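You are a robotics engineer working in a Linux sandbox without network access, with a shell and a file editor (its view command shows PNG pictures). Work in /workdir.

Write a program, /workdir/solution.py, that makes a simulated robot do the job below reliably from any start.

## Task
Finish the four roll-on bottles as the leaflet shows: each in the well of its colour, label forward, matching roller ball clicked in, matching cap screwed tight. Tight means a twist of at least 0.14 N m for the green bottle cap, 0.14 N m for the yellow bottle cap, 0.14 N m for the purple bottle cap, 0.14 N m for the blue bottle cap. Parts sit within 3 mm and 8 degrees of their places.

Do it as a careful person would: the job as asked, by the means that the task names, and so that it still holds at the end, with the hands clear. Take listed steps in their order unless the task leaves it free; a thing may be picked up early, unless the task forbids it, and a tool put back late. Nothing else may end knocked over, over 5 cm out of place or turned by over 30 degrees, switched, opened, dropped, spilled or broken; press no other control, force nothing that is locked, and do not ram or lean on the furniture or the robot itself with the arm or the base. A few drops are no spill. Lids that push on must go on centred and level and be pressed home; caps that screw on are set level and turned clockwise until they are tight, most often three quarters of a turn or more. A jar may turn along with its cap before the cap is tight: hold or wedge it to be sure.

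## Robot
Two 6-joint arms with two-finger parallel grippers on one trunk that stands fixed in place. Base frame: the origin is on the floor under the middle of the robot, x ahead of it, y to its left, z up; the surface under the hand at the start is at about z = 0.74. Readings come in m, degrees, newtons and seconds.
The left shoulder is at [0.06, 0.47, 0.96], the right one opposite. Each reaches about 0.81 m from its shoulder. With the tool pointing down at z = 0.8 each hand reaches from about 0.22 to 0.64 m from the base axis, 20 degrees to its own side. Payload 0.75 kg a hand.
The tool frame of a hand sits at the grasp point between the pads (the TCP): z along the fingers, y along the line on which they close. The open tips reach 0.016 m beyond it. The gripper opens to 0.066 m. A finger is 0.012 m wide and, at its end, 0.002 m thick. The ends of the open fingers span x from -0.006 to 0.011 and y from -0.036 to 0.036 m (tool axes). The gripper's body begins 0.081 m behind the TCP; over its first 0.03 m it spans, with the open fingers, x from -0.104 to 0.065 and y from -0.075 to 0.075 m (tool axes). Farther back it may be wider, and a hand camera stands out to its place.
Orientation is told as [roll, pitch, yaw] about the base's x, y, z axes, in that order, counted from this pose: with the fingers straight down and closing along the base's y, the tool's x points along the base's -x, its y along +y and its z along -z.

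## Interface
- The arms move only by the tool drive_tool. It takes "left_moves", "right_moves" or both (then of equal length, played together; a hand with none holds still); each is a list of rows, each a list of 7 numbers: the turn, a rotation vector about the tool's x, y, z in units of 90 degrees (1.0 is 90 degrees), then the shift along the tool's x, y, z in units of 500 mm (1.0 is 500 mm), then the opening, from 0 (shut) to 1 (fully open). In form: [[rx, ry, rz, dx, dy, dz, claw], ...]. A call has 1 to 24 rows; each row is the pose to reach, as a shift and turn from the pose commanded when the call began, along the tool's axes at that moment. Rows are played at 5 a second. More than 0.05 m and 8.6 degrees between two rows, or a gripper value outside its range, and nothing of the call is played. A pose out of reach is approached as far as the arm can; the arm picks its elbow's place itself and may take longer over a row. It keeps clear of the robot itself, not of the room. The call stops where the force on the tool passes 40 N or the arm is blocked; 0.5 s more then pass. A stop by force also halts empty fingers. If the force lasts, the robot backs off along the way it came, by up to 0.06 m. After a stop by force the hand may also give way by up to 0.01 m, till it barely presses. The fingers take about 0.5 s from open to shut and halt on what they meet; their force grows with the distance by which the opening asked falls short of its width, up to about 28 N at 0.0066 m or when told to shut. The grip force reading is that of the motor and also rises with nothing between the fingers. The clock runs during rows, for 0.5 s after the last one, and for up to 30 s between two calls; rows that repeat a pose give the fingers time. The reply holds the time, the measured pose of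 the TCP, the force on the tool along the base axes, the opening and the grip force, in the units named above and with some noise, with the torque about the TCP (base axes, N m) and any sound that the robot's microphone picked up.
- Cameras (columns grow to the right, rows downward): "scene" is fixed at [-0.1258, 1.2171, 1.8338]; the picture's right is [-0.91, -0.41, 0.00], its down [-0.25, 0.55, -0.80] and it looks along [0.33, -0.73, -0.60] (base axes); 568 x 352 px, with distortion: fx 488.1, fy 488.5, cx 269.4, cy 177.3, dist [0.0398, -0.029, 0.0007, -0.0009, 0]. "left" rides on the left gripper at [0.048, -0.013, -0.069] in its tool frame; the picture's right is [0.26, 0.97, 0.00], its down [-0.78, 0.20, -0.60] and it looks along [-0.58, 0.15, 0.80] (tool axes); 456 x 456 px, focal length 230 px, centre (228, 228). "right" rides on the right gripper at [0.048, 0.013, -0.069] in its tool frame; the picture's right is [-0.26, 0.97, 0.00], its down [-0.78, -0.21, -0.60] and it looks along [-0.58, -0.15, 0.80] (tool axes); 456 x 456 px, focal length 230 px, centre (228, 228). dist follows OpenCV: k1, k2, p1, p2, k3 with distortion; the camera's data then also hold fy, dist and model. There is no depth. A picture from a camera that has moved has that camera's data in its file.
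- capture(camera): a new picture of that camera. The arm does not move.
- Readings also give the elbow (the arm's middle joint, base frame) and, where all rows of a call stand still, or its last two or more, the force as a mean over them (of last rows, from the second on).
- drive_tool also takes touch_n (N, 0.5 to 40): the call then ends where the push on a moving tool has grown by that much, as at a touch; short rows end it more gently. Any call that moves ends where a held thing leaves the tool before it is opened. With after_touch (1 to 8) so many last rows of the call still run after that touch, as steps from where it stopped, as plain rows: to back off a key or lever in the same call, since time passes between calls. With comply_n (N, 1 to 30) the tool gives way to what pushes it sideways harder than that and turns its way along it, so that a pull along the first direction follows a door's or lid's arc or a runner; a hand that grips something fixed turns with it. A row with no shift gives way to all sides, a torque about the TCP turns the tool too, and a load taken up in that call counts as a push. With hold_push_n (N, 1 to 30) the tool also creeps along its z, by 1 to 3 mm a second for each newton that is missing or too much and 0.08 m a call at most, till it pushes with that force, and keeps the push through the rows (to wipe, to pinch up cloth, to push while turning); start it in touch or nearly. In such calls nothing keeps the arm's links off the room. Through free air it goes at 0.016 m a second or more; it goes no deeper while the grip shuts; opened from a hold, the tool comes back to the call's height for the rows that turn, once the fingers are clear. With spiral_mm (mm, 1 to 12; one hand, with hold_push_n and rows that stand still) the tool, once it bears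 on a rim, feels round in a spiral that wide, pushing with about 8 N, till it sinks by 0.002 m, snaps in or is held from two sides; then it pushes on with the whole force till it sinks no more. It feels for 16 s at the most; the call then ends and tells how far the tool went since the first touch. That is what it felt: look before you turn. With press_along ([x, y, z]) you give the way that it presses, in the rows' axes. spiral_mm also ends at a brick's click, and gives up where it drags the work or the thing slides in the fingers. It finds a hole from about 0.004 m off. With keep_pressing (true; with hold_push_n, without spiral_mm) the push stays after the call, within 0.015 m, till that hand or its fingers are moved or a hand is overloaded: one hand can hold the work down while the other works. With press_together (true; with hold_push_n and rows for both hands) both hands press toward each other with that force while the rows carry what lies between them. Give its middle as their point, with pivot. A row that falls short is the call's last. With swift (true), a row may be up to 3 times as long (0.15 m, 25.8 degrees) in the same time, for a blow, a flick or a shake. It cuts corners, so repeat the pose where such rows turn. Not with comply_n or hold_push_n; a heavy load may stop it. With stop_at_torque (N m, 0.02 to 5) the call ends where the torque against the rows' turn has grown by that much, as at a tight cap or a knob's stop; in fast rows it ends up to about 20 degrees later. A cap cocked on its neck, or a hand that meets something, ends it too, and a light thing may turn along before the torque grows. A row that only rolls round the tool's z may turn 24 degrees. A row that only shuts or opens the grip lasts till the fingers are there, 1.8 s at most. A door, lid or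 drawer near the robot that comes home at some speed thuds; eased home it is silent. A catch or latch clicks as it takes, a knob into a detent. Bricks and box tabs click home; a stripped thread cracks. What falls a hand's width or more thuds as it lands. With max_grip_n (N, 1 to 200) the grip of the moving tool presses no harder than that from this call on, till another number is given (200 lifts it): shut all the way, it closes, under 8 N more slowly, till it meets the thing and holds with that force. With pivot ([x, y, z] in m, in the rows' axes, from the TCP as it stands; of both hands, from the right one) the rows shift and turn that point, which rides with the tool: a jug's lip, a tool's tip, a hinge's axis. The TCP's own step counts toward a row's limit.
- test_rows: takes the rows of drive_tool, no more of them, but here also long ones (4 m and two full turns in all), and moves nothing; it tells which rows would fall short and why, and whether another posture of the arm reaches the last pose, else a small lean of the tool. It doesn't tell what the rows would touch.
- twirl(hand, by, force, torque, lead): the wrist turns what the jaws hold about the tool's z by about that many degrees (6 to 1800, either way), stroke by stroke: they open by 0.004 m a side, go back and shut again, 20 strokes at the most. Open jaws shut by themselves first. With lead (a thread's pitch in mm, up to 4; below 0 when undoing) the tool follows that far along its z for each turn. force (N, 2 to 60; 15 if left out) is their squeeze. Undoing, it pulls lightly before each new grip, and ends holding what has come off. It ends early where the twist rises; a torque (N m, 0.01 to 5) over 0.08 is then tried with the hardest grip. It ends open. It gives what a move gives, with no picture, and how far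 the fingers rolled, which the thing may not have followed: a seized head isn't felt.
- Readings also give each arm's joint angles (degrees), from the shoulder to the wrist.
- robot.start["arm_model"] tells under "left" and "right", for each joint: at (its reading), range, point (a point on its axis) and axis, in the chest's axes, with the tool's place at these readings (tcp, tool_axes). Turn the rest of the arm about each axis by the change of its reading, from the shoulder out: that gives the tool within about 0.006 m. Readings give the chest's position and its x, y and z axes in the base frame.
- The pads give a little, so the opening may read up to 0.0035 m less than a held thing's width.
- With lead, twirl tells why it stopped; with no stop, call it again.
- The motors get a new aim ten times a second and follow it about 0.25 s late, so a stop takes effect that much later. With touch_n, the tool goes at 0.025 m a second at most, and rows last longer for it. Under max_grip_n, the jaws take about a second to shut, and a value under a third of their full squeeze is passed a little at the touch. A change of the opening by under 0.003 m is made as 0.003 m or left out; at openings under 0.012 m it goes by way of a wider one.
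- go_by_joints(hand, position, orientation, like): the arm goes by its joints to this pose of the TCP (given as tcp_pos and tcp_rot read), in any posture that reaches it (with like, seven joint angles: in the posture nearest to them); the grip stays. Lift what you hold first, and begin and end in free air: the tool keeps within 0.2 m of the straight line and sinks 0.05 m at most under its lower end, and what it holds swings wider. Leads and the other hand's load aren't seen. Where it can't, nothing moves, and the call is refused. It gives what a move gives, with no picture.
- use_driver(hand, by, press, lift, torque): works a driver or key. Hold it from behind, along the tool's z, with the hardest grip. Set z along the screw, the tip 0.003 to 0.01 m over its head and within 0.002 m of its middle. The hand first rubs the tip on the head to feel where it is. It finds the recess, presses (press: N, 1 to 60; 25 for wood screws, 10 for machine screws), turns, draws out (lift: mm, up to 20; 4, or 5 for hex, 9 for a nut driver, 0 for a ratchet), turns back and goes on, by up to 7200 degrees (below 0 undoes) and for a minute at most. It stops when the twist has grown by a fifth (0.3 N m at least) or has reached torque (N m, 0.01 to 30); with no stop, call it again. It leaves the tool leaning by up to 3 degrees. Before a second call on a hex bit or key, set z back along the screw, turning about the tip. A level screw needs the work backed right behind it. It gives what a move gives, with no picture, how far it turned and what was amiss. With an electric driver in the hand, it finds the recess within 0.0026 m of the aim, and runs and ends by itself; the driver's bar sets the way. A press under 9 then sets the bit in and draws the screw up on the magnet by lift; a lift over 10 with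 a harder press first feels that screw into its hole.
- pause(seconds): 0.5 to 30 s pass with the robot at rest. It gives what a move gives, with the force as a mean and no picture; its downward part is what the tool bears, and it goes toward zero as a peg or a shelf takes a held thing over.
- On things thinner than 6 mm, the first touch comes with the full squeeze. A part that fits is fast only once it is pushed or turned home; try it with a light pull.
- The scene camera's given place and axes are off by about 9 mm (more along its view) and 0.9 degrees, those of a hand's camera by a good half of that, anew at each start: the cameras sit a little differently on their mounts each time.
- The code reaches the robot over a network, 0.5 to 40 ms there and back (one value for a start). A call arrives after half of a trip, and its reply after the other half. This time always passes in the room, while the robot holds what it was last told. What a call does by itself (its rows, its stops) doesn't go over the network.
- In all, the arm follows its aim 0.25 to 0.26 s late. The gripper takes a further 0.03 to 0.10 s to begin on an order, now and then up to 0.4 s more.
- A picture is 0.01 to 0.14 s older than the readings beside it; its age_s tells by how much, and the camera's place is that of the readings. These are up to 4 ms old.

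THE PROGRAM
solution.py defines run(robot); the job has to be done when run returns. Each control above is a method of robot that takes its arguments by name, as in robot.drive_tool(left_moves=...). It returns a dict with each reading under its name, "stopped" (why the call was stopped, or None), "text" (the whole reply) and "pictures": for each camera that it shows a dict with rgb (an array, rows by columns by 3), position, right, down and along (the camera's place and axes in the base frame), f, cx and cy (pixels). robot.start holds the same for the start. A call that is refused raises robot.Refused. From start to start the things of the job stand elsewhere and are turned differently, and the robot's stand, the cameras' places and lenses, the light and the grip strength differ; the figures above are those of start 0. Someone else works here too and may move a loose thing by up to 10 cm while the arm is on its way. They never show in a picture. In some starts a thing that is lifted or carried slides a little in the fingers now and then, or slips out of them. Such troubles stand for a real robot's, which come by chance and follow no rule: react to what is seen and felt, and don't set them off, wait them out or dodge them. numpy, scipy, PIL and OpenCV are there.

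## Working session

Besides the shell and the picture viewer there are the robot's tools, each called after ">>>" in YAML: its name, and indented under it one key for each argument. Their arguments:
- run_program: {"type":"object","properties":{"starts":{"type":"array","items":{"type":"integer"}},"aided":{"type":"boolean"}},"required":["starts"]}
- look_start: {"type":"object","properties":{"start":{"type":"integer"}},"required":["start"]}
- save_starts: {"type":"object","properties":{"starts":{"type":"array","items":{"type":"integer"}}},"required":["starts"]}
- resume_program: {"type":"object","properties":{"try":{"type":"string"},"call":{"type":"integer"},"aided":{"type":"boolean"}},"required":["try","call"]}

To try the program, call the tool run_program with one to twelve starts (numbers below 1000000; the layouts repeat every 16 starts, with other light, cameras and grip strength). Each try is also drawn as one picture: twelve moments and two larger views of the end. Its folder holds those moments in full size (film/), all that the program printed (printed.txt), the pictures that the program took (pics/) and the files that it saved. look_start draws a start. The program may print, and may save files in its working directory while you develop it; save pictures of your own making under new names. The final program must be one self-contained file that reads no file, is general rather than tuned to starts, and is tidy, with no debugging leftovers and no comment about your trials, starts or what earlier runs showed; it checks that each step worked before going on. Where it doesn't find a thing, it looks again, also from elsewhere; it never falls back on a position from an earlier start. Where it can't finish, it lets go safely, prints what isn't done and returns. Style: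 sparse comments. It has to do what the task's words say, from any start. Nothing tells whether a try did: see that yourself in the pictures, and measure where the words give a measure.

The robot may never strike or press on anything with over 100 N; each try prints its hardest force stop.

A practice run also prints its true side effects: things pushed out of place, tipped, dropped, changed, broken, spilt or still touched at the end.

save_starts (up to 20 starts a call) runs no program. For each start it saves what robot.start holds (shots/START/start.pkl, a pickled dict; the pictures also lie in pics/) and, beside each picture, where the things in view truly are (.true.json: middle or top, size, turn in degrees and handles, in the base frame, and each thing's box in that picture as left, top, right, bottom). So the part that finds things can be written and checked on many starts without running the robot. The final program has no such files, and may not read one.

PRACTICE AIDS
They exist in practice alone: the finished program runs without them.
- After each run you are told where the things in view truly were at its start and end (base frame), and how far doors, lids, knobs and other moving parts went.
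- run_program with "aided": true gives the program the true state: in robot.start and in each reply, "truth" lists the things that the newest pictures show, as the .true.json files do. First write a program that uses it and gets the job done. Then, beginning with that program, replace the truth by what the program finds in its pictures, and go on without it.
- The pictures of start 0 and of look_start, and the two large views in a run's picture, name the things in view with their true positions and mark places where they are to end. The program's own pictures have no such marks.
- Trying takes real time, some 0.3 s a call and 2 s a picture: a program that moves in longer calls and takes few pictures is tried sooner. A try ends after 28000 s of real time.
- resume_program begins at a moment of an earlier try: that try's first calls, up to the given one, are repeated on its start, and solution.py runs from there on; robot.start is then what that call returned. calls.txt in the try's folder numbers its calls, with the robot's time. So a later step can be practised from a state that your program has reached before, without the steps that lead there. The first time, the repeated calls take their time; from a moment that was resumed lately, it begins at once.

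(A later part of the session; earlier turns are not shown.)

View /workdir/v/a.png

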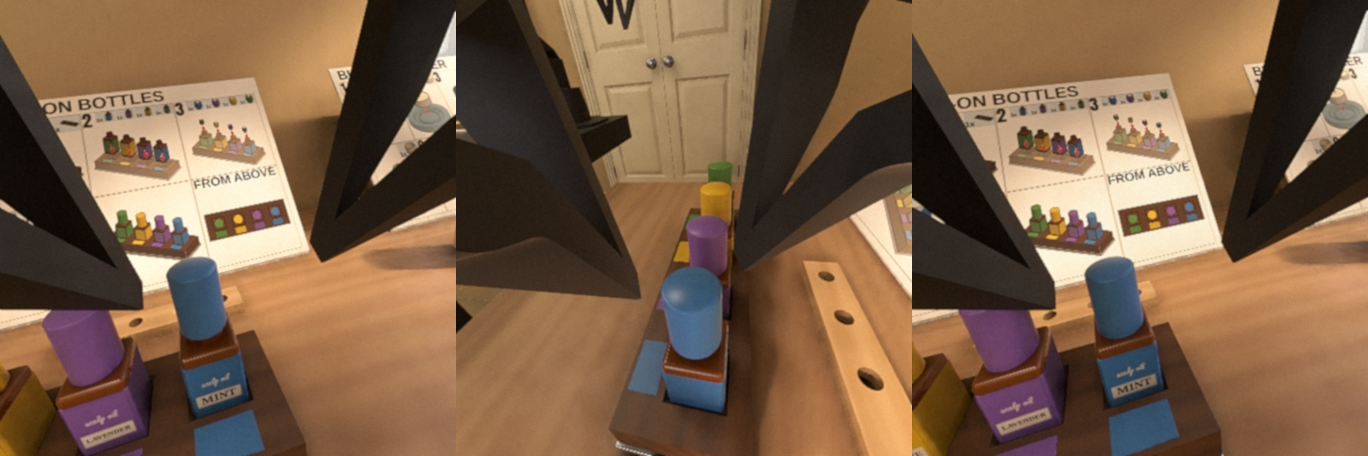

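```bash
cd /workdir && cat src/h_hands.py src/y_main.py
```

```text
# ---------------------------------------------------------------- looking, taking and putting down

SURVEY = ((0.30, 0.28, 0.94, 0, -10), (0.43, 0.29, 0.93, 10, 10), (0.47, 0.30, 0.92, 50, 20), (0.41, 0.13, 0.93, 80, 0),
          (0.30, 0.12, 0.93, 95, 10), (0.43, 0.08, 0.93, 0, 15), (0.36, 0.12, 0.93, 0, 50), (0.29, 0.04, 0.94, 0, 0),
          (0.42, 0.22, 0.93, -90, 10), (0.47, 0.20, 0.93, -100, 45), (0.47, 0.22, 0.93, -165, -10))
IN_HAND = np.array([0.3 * MM, 0.3 * MM, 0.3 * MM, 0.7 * DEG, 0.4 * DEG, 0.7 * DEG])
SLID = np.array([4 * MM, 0.5 * MM, 4 * MM, 1 * DEG, 0.7 * DEG, 1 * DEG])
SWUNG = np.array([4 * MM, 0.5 * MM, 4 * MM, 3 * DEG, 12 * DEG, 3 * DEG])


class Hands:
    def __init__(self, robot):
        self.robot = robot
        self.arms = [Arm(robot, side) for side in SIDES]
        self.world, self.busy = World(self.arms), None

    def rest_pose(self, arm):
        return pose(DOWN, [0.27, 0.45 * SIDES[arm.side], 1.02])

    def survey(self):
        """Pictures the table from all round, and finds from that the things and the arms' own errors."""
        self.park()
        world, views = self.world, []
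        for arm in self.arms:
            arm.regain_step(arm.joints_for(self.rest_pose(arm)))
        for arm in self.arms:
            sign, own = SIDES[arm.side], []
            for x, y, z, yaw, lean in SURVEY:
                T = pose(facing(yaw * sign * DEG, lean * DEG), [x, y * sign, z])
                arm.follow(joint_line(arm, arm.goal, arm.joints_for(T)), rest=2)
                own.append(arm.look())
            arm.follow(joint_line(arm, arm.goal, arm.joints_for(self.rest_pose(arm))))
            arm.mount, _ = find_mount(own, arm.side)
            views += own
        world.rough_calibration(views)
        world.discover(views, [world.rack, *world.parts.values()])
        world.calibrate(views)
        for thing, view in itertools.product(world.known(), views):
            world.read_clues(view, thing)
        world.room = Room(world, views)
        return views

    def travel(self, arm, T, without=()):
        """Takes the hand to T through free air, after the other hand has made room."""
        if self.busy not in (None, arm):
            self.park()
        self.busy = arm
        legs = route(arm, Obstacles(self.world, without), T)
        if not arm.in_step:
            if len(legs) > 1:
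                arm.follow(legs.pop(0), 0.03)
            arm.regain_step()
        arm.trim = np.zeros(6)
        arm.follow([joints for leg in legs for joints in leg + leg[-1:] * 2], rest=0)
        if abs(arm.joints - arm.goal).max() > 3 * DEG:
            arm.regain_step()

    def park(self):
        if self.busy:
            self.travel(self.busy, self.rest_pose(self.busy))
            self.busy = None

    def look_at(self, spot, wish, distance):
        arm, T = viewpoint(self.arms, Obstacles(self.world), spot, wish, distance, self.busy)
        if not arm.held:
            arm.opening = OPEN
        self.travel(arm, T)
        return arm.look()

    def refit(self, view, thing, search=6 * MM):
        """Measures a thing on the table anew; returns its pose as this picture has it, or None."""
        for reach in (0, search):
            fit = self.world.fit(view, thing, spread=CLOSE_UP, search=reach)
            if fit and fit.good > 0.6 and fit.seen > 40:
                thing.T = slid(thing.T, fit.pose)
                self.world.read_clues(view, thing, fit)
                return pose(thing.T[:3, :3], fit.pose[:3, 3])

    def find(self, thing, views=()):
        """Searches for a thing, from its last known place outward."""
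        last = np.array([0.42, 0.]) if thing.T is None else thing.place[:2]
        spots = sorted(itertools.product((0.3, 0.44, 0.58), np.linspace(-0.32, 0.32, 5)), key=lambda spot: norm(spot - last))
        thing.state, views = 'lost', list(views)
        for spot in [None, last, *spots]:
            if spot is not None:
                try:
                    views.append(self.look_at(np.append(spot, TABLE), lambda eye: 3 * (1 - eye[2]), 0.21))
                except Trouble:
                    continue
            self.world.discover(views[-4:], [thing], 0.6, (0, 1))
            if thing.state == 'loose':
                for view in views:
                    self.world.read_clues(view, thing)
                return
        raise Trouble(f'the {thing} cannot be found')

    def examine(self, thing):
        """Looks until it is sure where a bottle's label or a cap's open end is."""
        tried = []
        for _ in range(6):
            if certainty(thing) >= 1:
                return
            if thing.kind == 'bottle':
                sides, spot = [thing.T[:3, :3] @ rot_z((k - 1) * np.pi / 2)[:, 0] for k in range(4)], thing.place + 0.03 * UP
                odds = np.exp(2 * sum(thing.clues, np.zeros(4)))
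            else:
                sides, spot, odds = [thing.T[:3, 2], -thing.T[:3, 2]], thing.place, np.ones(2)
            others = Obstacles(self.world, [thing])

            def wish(eye):
                gain = odds @ ramp(np.array(sides) @ eye, 0.25, 0.5 if thing.kind == 'bottle' else 0.75) / odds.max()
                hidden = others.distance(spot + np.outer(np.arange(0.02, 0.12, 0.01), eye)) < 0.008
                return 5 * (2 - gain) + 5 * hidden + 3 * sum(eye @ old > 0.9 for old in tried)

            view = self.look_at(spot, wish, 0.125)
            tried.append(unit(view.camera[:3, 3] - spot))
            if self.refit(view, thing) is None:
                self.find(thing, [view])
        if certainty(thing) <= 0:
            raise Trouble(f'cannot tell which way the {thing} faces')

    def feel_in_hand(self, arm, view):
        """Measures how the held thing sits in the fingers."""
        thing, tool = arm.held, view.tool
        fits = [self.world.fit(view, thing, tool @ arm.grasp, spread, reach, tool[:3, :3], (1, 0, 1))
                for spread, reach in ((IN_HAND, 0), (SLID, 9 * MM), (SWUNG, 9 * MM))]
        scores = [fit.good - 0.1 * k if fit and fit.seen > 30 else 0 for k, fit in enumerate(fits)]
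        if max(scores) > 0.5:
            thing.T = fits[int(np.argmax(scores))].pose
            arm.grasp = inv(tool) @ thing.T

    def take(self, arm, thing, grip):
        if arm.held:
            raise Trouble(f'the {arm.held} is still in the hand')
        arm.opening, arm.taken_from = OPEN, grip.T
        known, above = thing.T, shifted(grip.T @ inv(grip.grasp), 0.05 * UP)
        self.travel(arm, above)
        view = arm.look()
        seen = self.refit(view, thing)
        if seen is None:
            self.find(thing, [view])
        if angle(known, thing.T) > 12 * DEG or seen is None and norm(thing.place - known[:3, 3]) > 3 * MM:
            raise Changed(f'the {thing} has moved')
        visible = seen is not None
        if not visible:
            seen = thing.T
            self.travel(arm, above)
        arm.opening = grip.opening
        tool = seen @ inv(known) @ grip.T @ inv(grip.grasp)
        arm.move(shifted(tool, 0.022 * UP), learn=0.6)
        view = arm.look()
        fit = self.world.fit(view, thing, seen, CLOSE_UP)
        if visible and fit and fit.shown > 60 and fit.good < 0.4:
            arm.move(above)
            self.find(thing, [view])
            raise Changed(f'the {thing} has moved')
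        arm.move(shifted(tool, 0.008 * UP), 0.05, learn=0.6)
        arm.move(tool, 0.04)
        arm.open_to(0, 1, max_grip_n=200)
        if not grip.width - 5 * MM < arm.width < grip.width + 4 * MM:
            arm.open_to(grip.opening)
            arm.move(shifted(tool, 0.05 * UP))
            raise Changed(f'the fingers missed the {thing}')
        missed_by = (inv(arm.tool) @ tool @ grip.grasp - grip.grasp)[:3, 3]
        arm.held, arm.grasp, thing.state = thing, shifted(grip.grasp, missed_by * [1, 0, 1]), 'held'
        arm.move(shifted(tool, 0.04 * UP))
        self.feel_in_hand(arm, arm.look())

    def let_go(self, arm, rise=0.05):
        thing, tool = arm.held, arm.tool
        thing.T = tool @ arm.grasp
        thing.state, arm.held, arm.grasp = 'loose', None, None
        arm.open_to(arm.width + 2 * MM + WIDER_TO_LEAVE, 1)
        arm.move(shifted(tool, rise * UP))

    def put_down(self, arm, spot):
        thing, grasp = arm.held, arm.grasp
        self.travel(arm, shifted(spot @ inv(grasp), 0.04 * UP))
        self.feel_in_hand(arm, arm.look())
        if angle(grasp, arm.grasp) > 6 * DEG:
            raise Changed(f'the {thing} has turned in the fingers')
        tool = spot @ inv(arm.grasp)
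        tool = shifted(tool, max(0, TABLE + MM - apply(tool, np.vstack(jaws(TIPS, arm.width)))[:, 2].min()) * UP)
        arm.move(shifted(tool, 0.012 * UP), learn=0.6)
        arm.move(shifted(tool, -0.001 * UP), 0.04)
        self.let_go(arm)
        thing.T = slid(spot, thing.T)

    def put_aside(self, arm):
        """Puts the held thing down wherever there is room."""
        thing = arm.held
        self.feel_in_hand(arm, arm.look())
        around, back = Obstacles(self.world, [thing]), inv(arm.grasp)
        spots = [resting(thing.kind, *spot, yaw, stance) for spot in free_spots(self.world, around)
                 for yaw in np.arange(0, 360, 20) * DEG for stance in (0, 1)]
        _, spot = cheapest(spots, lambda T: posture_cost(arm, T @ back) + 4 * (abs(T[2, 2] - spots[0][2, 2]) > 0.5),
                           lambda T: around.cost(T @ back, arm.width + WIDER_TO_LEAVE), 200)
        self.put_down(arm, arm.taken_from if spot is None else spot)

    def finish(self):
        """Sets down what the hands still hold, and takes them clear."""
        for arm in self.arms:
            if arm.held:
                self.busy = arm
                drop = apply(arm.tool @ arm.grasp, np.vstack(BODIES[arm.held.kind]))[:, 2].min() - TABLE
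                with contextlib.suppress(Stopped):
                    arm.follow(arm.line(arm.tool, shifted(arm.tool, -drop * UP)), touch_n=10)
                self.let_go(arm)
        self.park()

    def fetch(self, thing):
        """Takes the thing so that it can be seated, by way of the table if need be; returns the arm."""
        detour = 2.5
        for _ in range(8):
            if thing.state == 'held':
                return next(arm for arm in self.arms if arm.held is thing)
            if thing.state == 'lost':
                self.find(thing)
            self.examine(thing)
            arm, grip, spot = Planner(self.world, thing).choose(detour)
            try:
                self.take(arm, thing, grip)
                if spot is None:
                    return arm
                self.put_down(arm, spot)
                detour += 2
            except Changed as change:
                print(change)
        raise Trouble(f'no good grip on the {thing}')




def run(robot):
    undone = Job(robot).work()
    print('Not done: ' + ', '.join(map(str, undone)) if undone else 'All four bottles are finished.')
```

```bash
cd /workdir && cat src/g_grips.py
```

```text
# ---------------------------------------------------------------- choosing grips

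PAD = 3 * MM
TIPS = np.array([[-1.5, 1, 14.3], [8.1, 2, 16]]) * MM
WIDER_TO_TAKE, WIDER_TO_LEAVE = 13 * MM, 9 * MM
SEAT_HEIGHTS = {'roller': BOTTLE_HEIGHT + 3.67, 'cap': BOTTLE_HEIGHT + 6}


class Grip:
    """The pads on a point of a thing at T, with the tips reaching drop below it; grasp is its pose in the hand."""

    def __init__(self, T, point, R, drop, width, cost, family=None, wider=WIDER_TO_TAKE):
        self.opening = width + wider
        self.tips = np.vstack(jaws(TIPS, self.opening))
        crossing = (((self.tips - [PAD, 0, 0]) @ -R[2]).max() - drop) / -R[2, 2]
        self.grasp = inv(pose(R, point - R @ [PAD, 0, crossing])) @ T
        self.T, self.width, self.family = T, width, family
        self.cost = cost + 3 * ramp(crossing, 9.5 * MM, 13.5 * MM) if crossing < 13.5 * MM else np.inf


def grips(thing):
    """The ways to take a loose thing; those of a family seat it alike, those of none cannot seat it."""
    kind, T, width, leans = thing.kind, thing.T, WIDTHS[thing.kind], range(-50, 51, 5)
    point = apply(T, UP * MM * (44 if kind == 'bottle' else 6))
    if thing.lying:
        drop = point[2] - TABLE - (1.5 if kind == 'roller' else 2.5) * MM
        found = [Grip(T, point, facing(thing.yaw + k * np.pi, lean * DEG, roll * DEG), drop, width,
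                      2 * ramp(abs(lean), 35, 60) + abs(roll) / 20, (k, lean) if kind != 'bottle' else None)
                 for k in range(2) for lean in leans for roll in (0, -10, 10, -20, 20)]
        if kind == 'roller':
            found += [Grip(T, thing.place, facing(thing.yaw + k * np.pi / 2, lean * DEG), drop, LENGTHS[kind], 2.5)
                      for k in (1, 3) for lean in leans]
    elif kind == 'bottle':
        found = [Grip(T, point, facing(thing.yaw + k * np.pi / 2, lean * DEG), 14 * MM, width,
                      ramp(abs(lean), 20, 60) + 2 * ramp(lean, 0, -15), (k, lean))
                 for k in range(4) for lean in range(-50, 61, 5)]
    else:
        upright = T[2, 2] > 0
        found = [Grip(pose(rot_z(yaw) @ rot_x(0 if upright else np.pi), thing.place), point if upright else thing.place,
                      facing(yaw, lean * DEG), (7 if kind == 'roller' else 9) * MM, width,
                      2 * ramp(abs(lean), 35, 60), (0, lean) if upright else None)
                 for yaw in np.arange(0, 360, 30) * DEG for lean in leans[::2]]
    return [grip for grip in found if grip.cost < np.inf]


def cramped_grips(thing, skew):
    """Narrow, shallow grips for tight places; the closing fingers turn the thing by skew degrees."""
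    T = pose(rot_z(skew * DEG) @ thing.T[:3, :3], thing.place)
    wider, cost, width = (9 + 0.25 * abs(skew)) * MM, 3 + abs(skew) / 15, WIDTHS[thing.kind]
    if thing.kind == 'bottle':
        point, drop, rolls, length = apply(T, 47 * MM * UP), 11 * MM, [0], width
    else:
        point, drop, rolls, length = thing.place, 5.5 * MM, (0, -8, 8, -16, 16), LENGTHS[thing.kind]
    found = [Grip(T, point, facing(thing.yaw + skew * DEG + k * np.pi / 2, lean * DEG, roll * DEG), drop,
                  length if k % 2 else width, cost + abs(roll) / 20, wider=wider)
             for k, lean, roll in itertools.product(range(4), range(-50, 51, 5), rolls)]
    return [grip for grip in found if grip.cost < np.inf]


def well(world, colour):
    return world.rack.T @ pose(None, np.array([(COLOURS.index(colour) - 1.5) * PITCH, WELL_Y, WELL_FLOOR]) * MM)


def seats(world, thing):
    """The poses in which the thing may end."""
    if thing.kind == 'bottle':
        return [well(world, thing.colour)]
    top = world.parts['bottle', thing.colour].place + SEAT_HEIGHTS[thing.kind] * MM * UP
    return [pose(rot_z(spin), top) for spin in np.arange(0, 360, 10) * DEG]


def above_seat(world, thing):
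    return Obstacles(world, [world.parts[kind, thing.colour] for kind in ('bottle', 'roller', thing.kind)
                             if thing.kind != 'bottle' or kind == 'bottle'])


def seating(world, thing, arm, grasp, obstacles):
    """The cost and the pose of the thing's best seat when it is held so."""
    targets, back = seats(world, thing), inv(grasp)
    lean = np.arccos(-(targets[0] @ back)[2, 2])
    if lean > 88 * DEG:
        return np.inf, None
    cost, target = cheapest(targets, lambda T: posture_cost(arm, T @ back),
                            lambda T: obstacles.cost(T @ back, WIDTHS[thing.kind] + WIDER_TO_LEAVE))
    return cost + 1.5 * ramp(lean, 50 * DEG, 75 * DEG) + 4 * ramp(lean, 72 * DEG, 82 * DEG), target


def free_spots(world, obstacles):
    """Places on the table, among those of the parts, where a thing may be put down for a new grip."""
    low, high, spots = world.room.places.min(0) + 0.01, world.room.places.max(0) - 0.01, []
    for x, y in itertools.product(np.arange(0.28, 0.52, 0.02), np.arange(-0.3, 0.31, 0.02)):
        if (low < [x, y]).all() and (high > [x, y]).all():
            free = obstacles.distance(np.array([[x, y, TABLE + 0.01]]))
            if free > 0.032:
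                spots.append((min(free, 0.065), np.array([x, y])))
    chosen = []
    for _, spot in sorted(spots, key=lambda s: abs(s[1][0] - 0.38) * 0.1 + abs(s[1][1]) * 0.03 - s[0]):
        if all(norm(spot - other) > 0.06 for other in chosen):
            chosen.append(spot)
    return chosen[:10]


class Planner:
    """Finds which arm takes a thing with which grip, and where it puts it."""

    def __init__(self, world, thing):
        self.world, self.thing = world, thing
        self.around = Obstacles(world, [thing])
        self.ways, self.takes = [], np.zeros(0)
        self.consider(grips(thing))
        if self.takes.min() > 6 and thing.lying != (thing.kind == 'bottle'):
            self.consider([grip for skew in (0, -9, 9, -18, 18) for grip in cramped_grips(thing, skew)])
        self.later = list(itertools.product(world.arms, grips(Thing(thing.kind, T=resting(thing.kind, 0, 0, 0)))))

    def consider(self, options):
        ways = list(itertools.product(self.world.arms, options))
        self.ways += ways
        self.takes = np.append(self.takes, [self.taking(arm, grip, grip.T) for arm, grip in ways])

    def taking(self, arm, grip, T):
        tool = T @ inv(grip.grasp)
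        cost = grip.cost + posture_cost(arm, tool) if apply(tool, grip.tips)[:, 2].min() > TABLE else np.inf
        return cost + self.around.cost(tool, grip.opening) if cost < np.inf else cost

    def seatings(self, ways):
        costs, above = {}, above_seat(self.world, self.thing)
        for arm, grip in ways:
            if grip.family and (arm, grip.family) not in costs:
                costs[arm, grip.family] = seating(self.world, self.thing, arm, grip.grasp, above)[0]
        costs = np.array([costs.get((arm, grip.family), np.inf) for arm, grip in ways])
        return np.where(costs > 5, np.inf, costs)

    def choose(self, detour):
        """(arm, grip, spot): the spot is None if the grip takes the thing to its seat; detour is a spot's cost."""
        costs = self.takes + self.seatings(self.ways)
        best = (costs.min(), (*self.ways[int(np.argmin(costs))], None))
        if best[0] > detour:
            best = min(best, self.by_way_of_spot(self.seatings(self.later), detour, best[0]), key=lambda o: o[0])
        if best[0] == np.inf:
            raise Trouble(f'no way to reach the {self.thing}')
        return best[1]

    def by_way_of_spot(self, ends, detour, limit):
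        def unlike(ways, costs):
            kept = []
            for k in np.argsort(costs + [0.01 * grip.cost for _, grip in ways]):
                arm, grip = ways[k]
                if costs[k] < np.inf and all(arm is not a or angle(grip.grasp, g.grasp) > 24 * DEG
                                             for _, a, g in kept):
                    kept.append((costs[k], arm, grip))
            return kept[:10]

        def best(options, T, limit):
            found = (limit, None)
            for cost, arm, grip in options:
                if cost + grip.cost < found[0]:
                    found = min(found, (cost + self.taking(arm, grip, T), (arm, grip)), key=lambda o: o[0])
            return found

        firsts, seconds, choice = unlike(self.ways, self.takes), unlike(self.later, ends), None
        for spot in free_spots(self.world, self.around):
            for yaw in np.arange(0, 360, 20) * DEG:
                T = resting(self.thing.kind, *spot, yaw)
                second, way = best(seconds, T, limit - detour)
                if way:
                    first, way = best(firsts, T, 2 * (limit - detour - second))
                if way:
                    limit, choice = detour + first / 2 + second, (*way, T)
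        return limit if choice else np.inf, choice


def boxed_in(world, thing):
    """Whether the thing would be hard to take once the bottles stand in the rack."""
    bottles = [world.parts['bottle', colour] for colour in COLOURS]
    now = [bottle.T for bottle in bottles]
    for bottle in bottles:
        bottle.T = shifted(well(world, bottle.colour), 0.015 * UP)
    later = Planner(world, thing).takes.min()
    for bottle, T in zip(bottles, now):
        bottle.T = T
    return later > 3 and later > Planner(world, thing).takes.min() + 1


def turning_pose(cap, yaw, lean):
    R = facing(yaw, lean)
    return pose(R, cap.place + 8.5 * MM * UP - R @ [PAD, 0, 5 * MM])


def stroke(world, cap):
    """The arm, the lean and the hand's first and last heading for the best clockwise stroke on a cap."""
    obstacles, best = above_seat(world, cap), (0, None)
    for arm, lean in itertools.product(world.arms, np.radians([0, 10, 20, 30, 40, -10, -20, -30, -40])):
        run = []
        for yaw in heading(cap.place - arm.shoulder) + (lean < 0) * np.pi + np.arange(150, -151, -10) * DEG:
            T = turning_pose(cap, yaw, lean)
            cost, joints = posture_cost(arm, T, 0.025), arm.joints_for(T)
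            cost += obstacles.cost(T, WIDTHS['cap'] + WIDER_TO_TAKE) if cost < 3 else 0
            if cost < 3 and (not run or abs(joints - run[-1][2]).max() < 25 * DEG):
                run = run[-16:] + [(yaw, cost, joints)]
            else:
                run = []
            if len(run) > 3:
                score = (len(run) - 1) / (1 + abs(lean) / (10 * DEG)) / (1 + np.mean([cost for _, cost, _ in run]))
                if score > best[0]:
                    best = (score, (arm, lean, run[0][0], yaw))
    if best[1] is None:
        raise Trouble(f'no room to turn the {cap}')
    return best[1]
```

```bash
cd /workdir && cat src/f_plan.py; sed -n 110,160p runs/022_start1009/calls.txt | tr '\n' ';'; ls runs/022_start1009/pics | grep png | sed -n 38,70p | tr '\n' ' '
```

```text
# ---------------------------------------------------------------- room to move

CELL, MAP_CORNER, MAP_SIZE = 0.005, np.array([0.2, -0.55]), (130, 220)
LOWEST = np.radians([-120, -90, 24, -160, 17, -166])
HIGHEST = np.radians([120, 68, 160, 160, 120, 166])


def shell(x, y, z, step):
    """Points on the faces of a box (mm)."""
    ticks = [np.linspace(a, b, int(np.ceil((b - a) / step)) + 1) for a, b in (x, y, z)]
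    points = np.stack(np.meshgrid(*ticks), -1).reshape(-1, 3)
    return points[((points == points.min(0)) | (points == points.max(0))).any(1)] * MM


HAND_POINTS = np.vstack([shell([-25, 25], [-75, 75], [-105, -75], 25), shell([25, 66], [-24, 24], [-92, -60], 16),
                         shell([-110, -30], [-26, 26], [-135, -95], 27), shell([-32, 32], [-32, 32], [-235, -105], 33)])
FINGER_POINTS = np.vstack([np.linspace(a, b, 8) for a, b in (([-5, 0, 16], [-27, 5, -53]), ([10, 0, 16], [20, 4, -36]),
                                                             ([-5, 2, 16], [-27, 27, -53]), ([10, 2, 16], [20, 26, -36]),
                                                             ([3, 2, 16], [-3, 27, -45]))]
                          + [shell([-27, 25], [5, 27], [-72, -45], 27) / MM]) * MM
PLATFORM = (pose(None, [0, 0, 0.6]), np.array([0.19, 0.7, 0.235]))


def bounds(T, shape):
    return T @ pose(None, (shape.max(0) + shape.min(0)) / 2), (shape.max(0) - shape.min(0)) / 2


class Room:
    """What stands on the table besides the job's things: tall boards, and a map of low things."""

    def __init__(self, world, views):
        cells = np.stack(np.meshgrid(*map(np.arange, MAP_SIZE), indexing='ij'), -1) * CELL + MAP_CORNER
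        grid = np.dstack([cells, np.full(MAP_SIZE, TABLE)])
        odd, seen = np.zeros(MAP_SIZE), np.zeros(MAP_SIZE)
        for view in views:
            camera = view.camera
            back, points = inv(camera), apply(inv(camera), grid)
            uv = view.project(points)
            own = [apply(back @ thing.T, shape) for thing in world.known() for shape in BODIES[thing.kind]]
            hidden = view.mask(view.fingers() + own, 4).astype(np.float32)
            weight = (points[..., 2] > 0.02) * view.within(uv) * (sample(hidden, uv) < 0.1)
            weight = weight * ramp((camera[2, 3] - TABLE) / np.linalg.norm(points, axis=-1), 0.3, 0.55)
            u, v = view.wood - np.clip(view.wood - WOOD, -0.1, 0.1) * 0.7
            foreign = np.maximum(ramp(u - view.u, 0.1, 0.2), ramp(abs(view.v - v), 0.3, 0.45))
            foreign = np.maximum(foreign, ramp(view.value, 45, 25))
            odd, seen = odd + weight * sample(foreign.astype(np.float32), uv), seen + weight
        taken = ((odd > 0.6 * seen) & (seen > 0.1)).astype(np.uint8)
        taken = cv2.morphologyEx(cv2.morphologyEx(taken, cv2.MORPH_OPEN, np.ones((2, 2))), cv2.MORPH_CLOSE, np.ones((3, 3)))
        for thing in world.known():
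            corners = apply(thing.T, np.vstack(BODIES[thing.kind]))[:, :2]
            outline_cells = cv2.convexHull(np.round((corners - MAP_CORNER) / CELL).astype(np.int32)[:, ::-1].copy())
            cv2.fillConvexPoly(taken, outline_cells, 0)
            cv2.polylines(taken, [outline_cells], True, 0, 5)
        self.places = np.array([thing.place[:2] for thing in world.known()])
        taken[cells[..., 0] < self.places[:, 0].min()] = 0
        self.gap = cv2.distanceTransform(1 - taken, cv2.DIST_L2, 5) * CELL - CELL
        self.boxes = [PLATFORM]
        wide = cv2.morphologyEx(taken * (cells[..., 0] > 0.5), cv2.MORPH_OPEN, np.ones((3, 25)), borderValue=0)
        count, labels = cv2.connectedComponents(wide)
        for k in range(1, count):
            front = cells[labels == k][:, 0].min()
            ys = cells[(labels == k) & (cells[..., 0] < front + 0.04)][:, 1]
            board = box([0, 150], [ys.min() / MM - 10, ys.max() / MM + 10], [0, 280])
            self.boxes.append(bounds(pose(rot_y(12 * DEG), [front - 0.005, 0, TABLE]), board))


class Obstacles:
    """Distances to the room and to all known things but those left out."""

    def __init__(self, world, without=()):
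        boxes = world.room.boxes + [bounds(thing.T, shape) for thing in world.known()
                                    if thing not in without and thing.state != 'held'
                                    for shape in ([np.vstack(BODIES['roller'])] if thing.kind == 'roller'
                                                  else BODIES[thing.kind])]
        backs = np.array([inv(T) for T, _ in boxes])
        self.turns, self.shifts = backs[:, :3, :3].reshape(-1, 3).T, backs[:, :3, 3].ravel()
        self.halves = np.concatenate([half for _, half in boxes])
        self.gap = world.room.gap

    def distance(self, points):
        d = (abs(points @ self.turns + self.shifts) - self.halves).reshape(len(points), -1, 3)
        outside = np.maximum(d, 0)
        squared = np.einsum('pbk,pbk->pb', outside, outside).min()
        nearest = np.sqrt(squared) if squared else d.max(2).min()
        i, j = np.clip(((points[:, :2] - MAP_CORNER) / CELL + 0.5).astype(int), 0, np.array(MAP_SIZE) - 1).T
        return min(nearest, np.maximum(self.gap[i, j], points[:, 2] - TABLE - 0.058).min())

    def body(self, T):
        points = apply(T, HAND_POINTS)
        return min(self.distance(points), points[:, 2].min() - TABLE)

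    def fingers(self, T, width):
        return self.distance(apply(T, np.vstack(jaws(FINGER_POINTS, width))))

    def cost(self, T, width):
        """How cramped the hand is at T: 0 if free, infinite if it would touch."""
        body = self.body(T)
        fingers = self.fingers(T, width) if body > 0.003 else -1
        if fingers < -0.004:
            return np.inf
        return 5 * ramp(body, 0.022, 0.003) ** 3 + 6 * ramp(fingers, 0.01, -0.001) ** 3 + 12 * ramp(fingers, 0, -0.004)


def strain(joints):
    """How awkward a posture is: 0 if easy, infinite if out of reach."""
    if (joints < LOWEST).any() or (joints > HIGHEST).any():
        return np.inf
    q = joints / DEG
    return float(2 * ramp(q[2], 55, 24) ** 2 + 2 * ramp(q[4], 38, 17) ** 2 + ramp(abs(q[3]), 95, 160)
                 + 3 * ramp(q[1], 56, 68) ** 2 + ramp(q[4], 105, 120)
                 + 0.5 * ramp(abs(q[5]), 130, 166) + ramp(q[2], 140, 160))


def posture_cost(arm, T, rise=0.05):
    """The strain at T and where the hand hovers above it."""
    low = arm.joints_for(T)
    cost = strain(low)
    if cost < np.inf:
        high = arm.joints_for(shifted(T, rise * UP))
        cost = max(cost, 0.7 * strain(high)) if abs(high - low).max() < 35 * DEG else np.inf
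    return cost


def cheapest(options, first, second, tries=60):
    """The option with the least sum of two costs, as (cost, option); the second cost is slow to find."""
    best = (np.inf, None)
    ranked = sorted(((first(option), k) for k, option in enumerate(options)))
    for cost, k in ranked[:tries]:
        if cost >= best[0]:
            break
        cost += second(options[k])
        if cost < best[0]:
            best = (cost, options[k])
    return best


def joint_line(arm, start, end):
    count = int(np.ceil(abs(end - start).max() / (4 * DEG))) + 1
    dense = [start + (end - start) * k / count for k in range(count + 1)]
    poses = [forward(arm.shoulder, q)[0] for q in dense]
    rows = [max(norm(x[:3]) / ROW_SHIFT, norm(x[3:]) / ROW_TURN) for x in
            (untwist(inv(A) @ B) for A, B in zip(poses, poses[1:]))]
    count = int(np.ceil(max(rows) * count * 1.1)) or 1
    return [start + (end - start) * k / count for k in range(1, count + 1)]


def raised(arm, T, height, inward):
    """Joint angles with the hand lifted from T to the height, and drawn toward the shoulder if need be."""
    toward = unit((arm.shoulder - T[:3, 3] + HAND * T[:3, 2]) * [1, 1, 0])
    for drawn in np.arange(inward, 0.3, 0.005):
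        joints = arm.joints_for(shifted(T, UP * max(0, height - T[2, 3]) + drawn * toward))
        if joints[2] > LOWEST[2]:
            break
    return np.clip(joints, LOWEST - 5 * DEG, HIGHEST + 2 * DEG)


def route(arm, obstacles, T):
    """Legs of joint angles that take the hand, and what it holds, to T by way of free air."""
    here, start, end = arm.tool_at(arm.goal), arm.goal, arm.joints_for(T)
    load = apply(arm.grasp, np.vstack(BODIES[arm.held.kind])[::3]) if arm.held else np.zeros((1, 3))

    def room(P):
        points = np.vstack([apply(P, load), *apply(P, np.array(jaws(FINGER_POINTS, max(arm.width, arm.opening))))])
        return min(obstacles.body(P), obstacles.distance(points), points[:, 2].min() - TABLE)

    def slack(joints):
        P = arm.tool_at(joints)
        away = [untwist(inv(E) @ P) for E in (here, T)]
        needed = [free - 0.002 + 0.25 * (norm(x[:3]) + 0.03 * norm(x[3:])) for free, x in zip(ends, away)]
        return room(P) - min(0.022, *needed)

    ends, best = (room(here), room(T)), (-0.014, None)
    for height, inward in sorted(itertools.product((0, 0.86, 0.89, 0.92, 0.96, 1.), (0, 0.05, 0.11)),
                                 key=lambda o: max(o[0], 0.85) + 1.5 * o[1]):
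        stops = [start, raised(arm, here, height, inward), raised(arm, T, height, inward), end]
        if inward:
            stops[1:3] = [raised(arm, here, min(height, 0.89), 0), *stops[1:3], raised(arm, T, min(height, 0.89), 0)]
        stops = stops[:1] + [b for a, b in zip(stops, stops[1:-1]) if min(abs(b - a).max(), abs(b - end).max()) > DEG] + [end]
        legs = [joint_line(arm, a, b) for a, b in zip(stops, stops[1:])]
        path = [start] + sum(legs, [])
        worst = min(min(slack((a + b) / 2), slack(b)) for a, b in zip(path, path[1:]))
        if worst > best[0]:
            best = (worst, legs)
        if worst >= 0:
            break
    if best[1] is None:
        raise Trouble('no free way for the arm')
    return best[1]


def viewpoint(arms, obstacles, spot, wish, distance, busy):
    """An arm and a tool pose from which the camera sees the spot; wish rates the direction to the camera."""
    options = []
    for arm, yaw, lean, far in itertools.product(arms, np.arange(0, 360, 20) * DEG, np.radians([-10, 5, 20, 35]),
                                                 (distance, 1.4 * distance)):
        R = facing(yaw, lean)
        sight = R @ unit([-0.36, 0, 0.93])
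        T = pose(R, spot - sight * far - R @ arm.mount[:3, 3])
        if strain(arm.joints_for(T)) < np.inf:
            options.append((arm, T, wish(-sight) + (far - distance) * 20 + 0.5 * (arm is not busy)))
    _, best = cheapest(options, lambda o: posture_cost(*o[:2], 0.02) + o[2] + 0.3 * abs(o[0].joints_for(o[1]) - o[0].goal).max(),
                       lambda o: obstacles.cost(shifted(o[1], -0.012 * UP), OPEN))
    if best is None:
        raise Trouble('no place to look from')
    return best[:2]


110 190.4 s capture;111 191.6 s drive_tool;112 192.5 s drive_tool;113 193.4 s drive_tool;114 194.8 s drive_tool;115 194.8 s capture;116 199.3 s drive_tool;117 199.3 s capture;118 200.5 s drive_tool;119 201.7 s drive_tool;120 202.6 s drive_tool;121 204.2 s drive_tool;122 208.9 s drive_tool;123 212.8 s drive_tool;124 212.8 s capture;125 214.1 s drive_tool;126 214.1 s capture;127 215.3 s drive_tool;128 216.4 s drive_tool;129 217.3 s drive_tool;130 219.4 s drive_tool;131 220.9 s pause;132 221.8 s go_by_joints;133 223.2 s drive_tool;134 223.2 s capture;135 224.7 s drive_tool;136 225.8 s drive_tool;137 227.2 s drive_tool;138 228.8 s drive_tool;139 230.0 s drive_tool;140 230.9 s drive_tool;141 232.2 s drive_tool;142 233.4 s drive_tool;143 234.3 s drive_tool;144 238.7 s drive_tool;145 241.7 s drive_tool;146 241.7 s capture;147 242.9 s drive_tool;148 242.9 s capture;149 244.1 s drive_tool;150 245.0 s drive_tool;151 246.0 s drive_tool;152 247.1 s drive_tool;153 247.1 s capture;154 252.6 s drive_tool;155 252.6 s capture;156 253.8 s drive_tool;157 255.0 s drive_tool;158 255.9 s drive_tool;159 257.5 s drive_tool;160 262.1 s drive_tool;139_left.png 141_left.png 149_right.png 151_right.png 160_right.png 173_left.png 175_left.png 181_left.png 183_left.png 191_right.png 193_right.png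 198_right.png 200_right.png 218_right.png 220_right.png 233_left.png 236_left.png 241_left.png 244_left.png 260_left.png 262_left.png 268_left.png 271_left.png 287_left.png 289_left.png 294_left.png 298_left.png 315_right.png 317_right.png 319_right.png 324_right.png 328_right.png 347_right.png 
```

```bash
cd /workdir && cat src/e_arm.py; cat dev/mk.py dev/b9.py
```

```text
# ---------------------------------------------------------------- an arm

OPEN = 0.066
ROW_SHIFT, ROW_TURN = 0.046, 8.2 * DEG
FRICTION = np.radians([0.1, 0.3, 0.45, 0.15, 0.18, 0.12])
SAG = np.radians([0, 1.45, 1.2, 0, 0, 0])
GIVE = np.radians([0.4, 0.25, 0.33, 0.87, 0.36, 6.2])


def camera_pose(picture):
    axes = np.column_stack([picture['right'], picture['down'], picture['along']])
    return pose(Rotation.from_matrix(axes).as_matrix(), picture['position'])


def between(A, B, share):
    return A @ twist(untwist(inv(A) @ B) * share)


def steps(A, B, shift, spin=ROW_TURN):
    x = untwist(inv(A) @ B)
    count = int(np.ceil(max(norm(x[:3]) / shift, norm(x[3:]) / spin, 1e-6)))
    return [A @ twist(x * k / count) for k in range(1, count + 1)]


class Arm:
    """Moves in true poses: it allows for the errors of its readings and for its soft, rubbing joints."""

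    def __init__(self, robot, side):
        self.robot, self.side = robot, side
        self.shoulder = np.array(robot.start['chest position']) + [0.06, 0.47 * SIDES[side], 0]
        self.errors, self.mount = np.zeros(len(ARM_ERRORS)), MOUNTS[side]
        self.sounds = ''
        self.note(robot.start)
        self.told_mount = inv(self.read) @ camera_pose(robot.start['pictures'][side])
        self.aim, self.goal, self.in_step = self.read, self.joints, False
        self.way, self.trim, self.opening = np.zeros(6), np.zeros(6), OPEN
        self.held = self.grasp = self.taken_from = None

    def note(self, reply):
        self.reply = reply
        R = Rotation.from_euler('xyz', reply[f'{self.side}_tcp_rot'], degrees=True).as_matrix() @ DOWN
        self.read = pose(R, reply[f'{self.side}_tcp_pos'])
        self.joints = backward(self.shoulder, self.read)
        self.width = reply[f'{self.side}_gripper_width']
        self.force = np.array(reply[f'{self.side}_ft_force'])
        self.sounds += ''.join(line for line in reply['text'].splitlines() if line.startswith('heard'))

    def tool_at(self, joints, extra=0):
        e = self.errors + extra
        return shifted(twist(e[6:12]) @ forward(np.zeros(3), joints + e[:6])[0] @ twist(e[12:]), self.shoulder)

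    def joints_for(self, T):
        e = self.errors
        return backward(np.zeros(3), inv(twist(e[6:12])) @ shifted(T, -self.shoulder) @ inv(twist(e[12:]))) - e[:6]

    @property
    def tool(self):
        return self.tool_at(self.joints)

    def order(self, joints, sag=1.):
        """The pose to command so that the joints come to rest at these angles."""
        T, elbow = forward(np.zeros(3), joints)
        wrist, out = T[:3, 3] - T[:3, 2] * HAND, rot_z(joints[0])[:, 0]
        beyond = (1.25 * (wrist - elbow) + 0.072 * T[:3, 2]) @ out
        load = np.array([0, beyond + 2 * elbow @ out, beyond, 0, 0, 0])
        lag = self.way * (FRICTION + [0, 0.65 * DEG * abs(load[1]), 0, 0, 0, 0])
        return forward(self.shoulder, joints - sag * load * SAG + lag + self.trim)[0]

    def play(self, aims, **options):
        """Commands the poses, one a row."""
        while aims:
            rows, turned, last = [], 0., self.aim
            for aim in aims[:24]:
                turned += angle(last, aim)
                if turned > 170 * DEG:
                    break
                x, last = untwist(inv(self.aim) @ aim), aim
                rows.append([*map(float, x[3:] / (np.pi / 2)), *map(float, x[:3] / 0.5), self.opening / OPEN])
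            self.note(self.robot.drive_tool(**{f'{self.side}_moves': rows}, **options))
            self.aim, aims = last, aims[len(rows):]
            stopped, short = self.reply['stopped'], 'out of reach' in self.reply['text']
            if stopped or short or 'spiral_mm' in options:
                self.lose_step()
            if stopped:
                self.note(self.robot.pause(seconds=1.))
            self.check_hold()
            if stopped or short and aims:
                raise Stopped(stopped or 'out of reach')

    def check_hold(self):
        thing = self.held
        if thing and self.width < WIDTHS[thing.kind] - 6 * MM:
            thing.T, thing.state = self.tool @ self.grasp, 'lost'
            self.held = self.grasp = None
            raise Changed(f'the {thing} slipped out of the fingers')

    def lose_step(self):
        """The robot has changed the commanded pose; it is guessed until the next free move resets it."""
        self.goal, self.trim, self.way = self.joints, np.zeros(6), np.zeros(6)
        self.aim, self.in_step = self.order(self.joints, 0.77), False

    def regain_step(self, joints=None):
        self.goal = self.goal if joints is None else joints
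        aim = self.order(self.goal)
        angles = np.insert(self.goal / DEG, 2, 0) * np.where([1, 0, 0, 0, 1, 0, 1], -SIDES[self.side], 1)
        rpy = Rotation.from_matrix(aim[:3, :3] @ DOWN).as_euler('xyz', degrees=True)
        self.note(self.robot.go_by_joints(hand=self.side, position=aim[:3, 3].tolist(), orientation=rpy.tolist(),
                                          like=angles.tolist()))
        self.aim, self.in_step = aim, True

    def follow(self, path, shift=ROW_SHIFT, rest=1, **options):
        """Moves through a list of joint angles, with rows of at most shift."""
        aims, last = [self.aim], self.joints
        for joints in path:
            moves = abs(joints - last) > 0.04 * DEG
            self.way, last = np.where(moves, np.sign(joints - last), self.way), np.where(moves, joints, last)
            self.goal = joints
            aims += steps(aims[-1], self.order(joints), shift)
        self.play(aims[1:] + aims[-1:] * rest, **options)

    def line(self, start, end, shift=0.02):
        return [self.joints_for(T) for T in steps(start, end, shift)]

    def move(self, T, speed=0.1, learn=0.):
        """Moves straight to T; later moves make up for the share learn of what it then lacks."""
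        self.follow(self.line(self.tool_at(self.goal), T, speed / 5), min(ROW_SHIFT, 0.4 * speed))
        self.trim = np.clip(self.trim + learn * (self.goal - self.joints), -3 * DEG, 3 * DEG)

    def jacobian(self, joints):
        T = self.tool_at(joints)
        moved = [self.tool_at(joints + 1e-6 * e) for e in np.eye(6)]
        return np.array([[*(M - T)[:3, 3], *(M[:3, :3] @ T[:3, :3].T)[[2, 0, 1], [1, 2, 0]]] for M in moved]).T / 1e-6

    def press(self, T, push, point):
        """Strains the joints so that the tool, held at T, pushes straight down on the point."""
        joints, force = self.joints_for(T), -push * UP
        self.follow([joints + GIVE * (self.jacobian(joints).T @ [*force, *np.cross(point - T[:3, 3], force)])], 0.005, 2)

    def relax(self):
        self.move(self.tool, 0.03)

    def seek_hole(self):
        """Feels round with the held thing, which bears on a rim, until it sinks in."""
        with contextlib.suppress(Stopped):
            self.play([self.aim] * 10, hold_push_n=8, spiral_mm=5, press_along=(-self.aim[2, :3]).tolist())

    def open_to(self, width, rest=3, **options):
        self.opening = float(np.clip(width, 0, OPEN))
        self.play([self.aim] * rest, **options)

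    def look(self):
        picture = self.robot.capture(camera=self.side)['pictures'][self.side]
        self.joints = backward(self.shoulder, camera_pose(picture) @ inv(self.told_mount))
        view = View(picture, self, self.joints, self.width)
        if self.held:
            self.held.T = view.tool @ self.grasp
        return view


import sys,glob,base64,zlib
# mk.py body.py [state.pkl]
s=''.join(open(f).read() for f in sorted(glob.glob('/workdir/src/[a-x]_*.py')))+open('/workdir/dev/z_dev.py').read()+open(sys.argv[1]).read()
if len(sys.argv)>2: s+='\nimport base64,zlib\nRESUME=zlib.decompress(base64.b64decode(%r))\n'%base64.b64encode(zlib.compress(open(sys.argv[2],'rb').read()))
else: s+='\nRESUME=None\n'
s+='def run(robot): dev(robot,body,RESUME)\n'
open('/workdir/solution.py','w').write(s); compile(s,'solution.py','exec')

def body(job):
    for name in ('find_all','set_on','click_in','screw_on','make_room'):
        def wrap_(f,name=name):
            def g(*a):
                r=f(*a)
                if not(name=='set_on' and a[0].kind=='cap'): mark(job,name+' '+' '.join(map(str,a)))
                return r
            return g
        setattr(job,name,wrap_(getattr(job,name)))
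    if RESUME:
        job.find_all=job.make_room=lambda:None
        for name in ('set_on','screw_on'):
            def wrap2(f,done=[t for t in job.world.parts.values() if t.state=='fitted']): return lambda t: None if t in done else f(t)
            setattr(job,name,wrap2(getattr(job,name)))
    print('undone',[str(t) for t in job.work()])
```

```bash
cd /workdir && cat > dev/pics.py <<'E'
# pics.py run n1 n2 ...: montage of the pictures, upright
import sys,glob,cv2,numpy as np
run=sys.argv[1]; ims=[]
for n in sys.argv[2:]:
    f=glob.glob(f'/workdir/runs/{run}/pics/{int(n):03d}_*.png')[0]
    im=cv2.imread(f)
    im=cv2.resize(im[::-1,::-1] if 'scene' not in f else im,(380,380)); im=((im/255)**.8*255).astype('u1')
    cv2.putText(im,n,(5,20),0,.6,(0,255,255),2); ims.append(im)
while len(ims)%4: ims.append(ims[0]*0)
cv2.imwrite('/workdir/v/a.png',np.vstack([np.hstack(ims[i:i+4]) for i in range(0,len(ims),4)]))
E
python3 dev/pics.py 022_start1009 131 133 139 141 149 151 160 173; sed -n 84,112p runs/022_start1009/calls.txt | tr '\n' ';'; cat dev/z_dev.py
```

```text
84 147.8 s capture;85 152.7 s drive_tool;86 152.7 s capture;87 154.5 s drive_tool;88 155.4 s drive_tool;89 156.4 s drive_tool;90 157.3 s drive_tool;91 158.3 s drive_tool;92 159.2 s drive_tool;93 160.1 s drive_tool;94 161.1 s drive_tool;95 162.2 s drive_tool;96 163.2 s drive_tool;97 164.1 s drive_tool;98 165.0 s drive_tool;99 166.0 s drive_tool;100 167.3 s drive_tool;101 168.2 s drive_tool;102 169.7 s drive_tool;103 173.9 s drive_tool;104 178.8 s drive_tool;105 178.8 s capture;106 184.3 s drive_tool;107 189.1 s drive_tool;108 189.2 s capture;109 190.4 s drive_tool;110 190.4 s capture;111 191.6 s drive_tool;112 192.5 s drive_tool;# ---- dev only
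import pickle, time, sys, traceback, os, copy
class Spy:
    def __init__(s,robot): s.r=robot; s.n=0; s.start=robot.start; s.Refused=robot.Refused; s.log=[]; s.truth={}; s.job=None; s.note(robot.start)
    def note(s,r):
        for t in r.get('truth') or []: s.truth[t['name']]=t
    def __getattr__(s,name):
        f=getattr(s.r,name)
        def call(**k):
            s.n+=1; fr=[f'{x.name}:{x.lineno}' for x in traceback.extract_stack()[:-1] if 'solution' in x.filename or x.filename==__file__][1:]
            try: r=f(**k)
            except s.Refused as e:
                print('REFUSED',s.n,name,e); s.n-=1; raise
            s.note(r); e=dict(n=s.n,name=name,args=k,stack=fr,reply={a:b for a,b in r.items() if a not in('pictures',)})
            if name=='capture':
                e['pic']={a:b for a,b in r['pictures'][k['camera']].items() if a!='rgb'}
            if s.job is not None:
                e['things']={str(t):(t.state,t.T) for t in [s.job.world.rack,*s.job.world.parts.values()]}
                e['arms']={a.side:dict(goal=a.goal,grasp=a.grasp,held=str(a.held) if a.held else None,width=a.width,trim=a.trim,joints=a.joints,errors=a.errors,mount=a.mount,told=a.told_mount,way=a.way) for a in s.job.arms}
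            s.log.append(e)
            if r.get('stopped') and 'torque' not in r['stopped'] and 'it sank' not in r['stopped']: print('[#%d %s]'%(s.n,r['stopped'][8:70]),end=' ')
            if VERBOSE: print('   #%d'%s.n,name,fr[-3:],'|',' ; '.join(l for l in r['text'].split('\n') if not l.startswith(('left_','right_','chest','time_s','left joints','right joints'))))
            return r
        return call
VERBOSE=False
def _state(o): return {k:v for k,v in o.__dict__.items() if k not in('robot','reply')}
def freeze(job):
    W=job.world; th=[W.rack,*W.parts.values()]
    return dict(arms=[{**_state(a),'held':th.index(a.held) if a.held else None} for a in job.arms],things=[dict(t.__dict__) for t in th],room=dict(W.room.__dict__),
                job={k:(job.arms.index(v) if k=='busy' and v else v) for k,v in job.__dict__.items() if k not in('robot','arms','world') and not callable(v)})
def thaw(S,robot,cls):
    job=cls.__new__(cls); job.robot=robot; job.arms=[Arm.__new__(Arm) for _ in 'lr']; W=job.world=World(job.arms); th=[W.rack,*W.parts.values()]
    for t,d in zip(th,S['things']): t.__dict__.update(d)
    for a,d in zip(job.arms,S['arms']): a.__dict__.update(d); a.robot=robot; a.sounds=''; a.held=None if d['held'] is None else th[d['held']]
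    W.room=Room.__new__(Room); W.room.__dict__.update(S['room']); job.__dict__.update(S['job']); job.busy=None if S['job']['busy'] is None else job.arms[S['job']['busy']]
    return job
def mark(job,tag):
    s=job.robot; print('=%s %d'%(''.join(w[0] for w in tag.split()[1:]) or tag.strip(),s.n),end=' ')
    pickle.dump(dict(freeze(job),n=s.n),open('state_%d.pkl'%s.n,'wb'))
def dev(robot,body,resume=None):
    s=Spy(robot); np.set_printoptions(precision=1,suppress=True,linewidth=200)
    try:
        if resume:
            S=pickle.loads(resume); s.n=S['n']; job=thaw(S,s,Job)
        else: job=Job(s)
        s.job=job; body(job)
    except Exception: traceback.print_exc(file=sys.stdout)
    finally: pickle.dump(s.log,open('log.pkl','wb'))
def tr(job,name):
    t=job.robot.truth.get(name); return t and (t['centre'],t['yaw'],t['tilt'],t['foot_top_z'])
def show(job,arm,tag,ref):
    T=arm.tool@arm.grasp if arm.held else arm.tool
    print(tag,'#%d'%job.robot.n,'d',(T[:3,3]-ref[:3,3])/MM,'r',Rotation.from_matrix(T[:3,:3]@ref[:3,:3].T).as_rotvec()/DEG,'F',arm.force,'T',(arm.torque*100).round(),'w %.1f'%(arm.width/MM))
```

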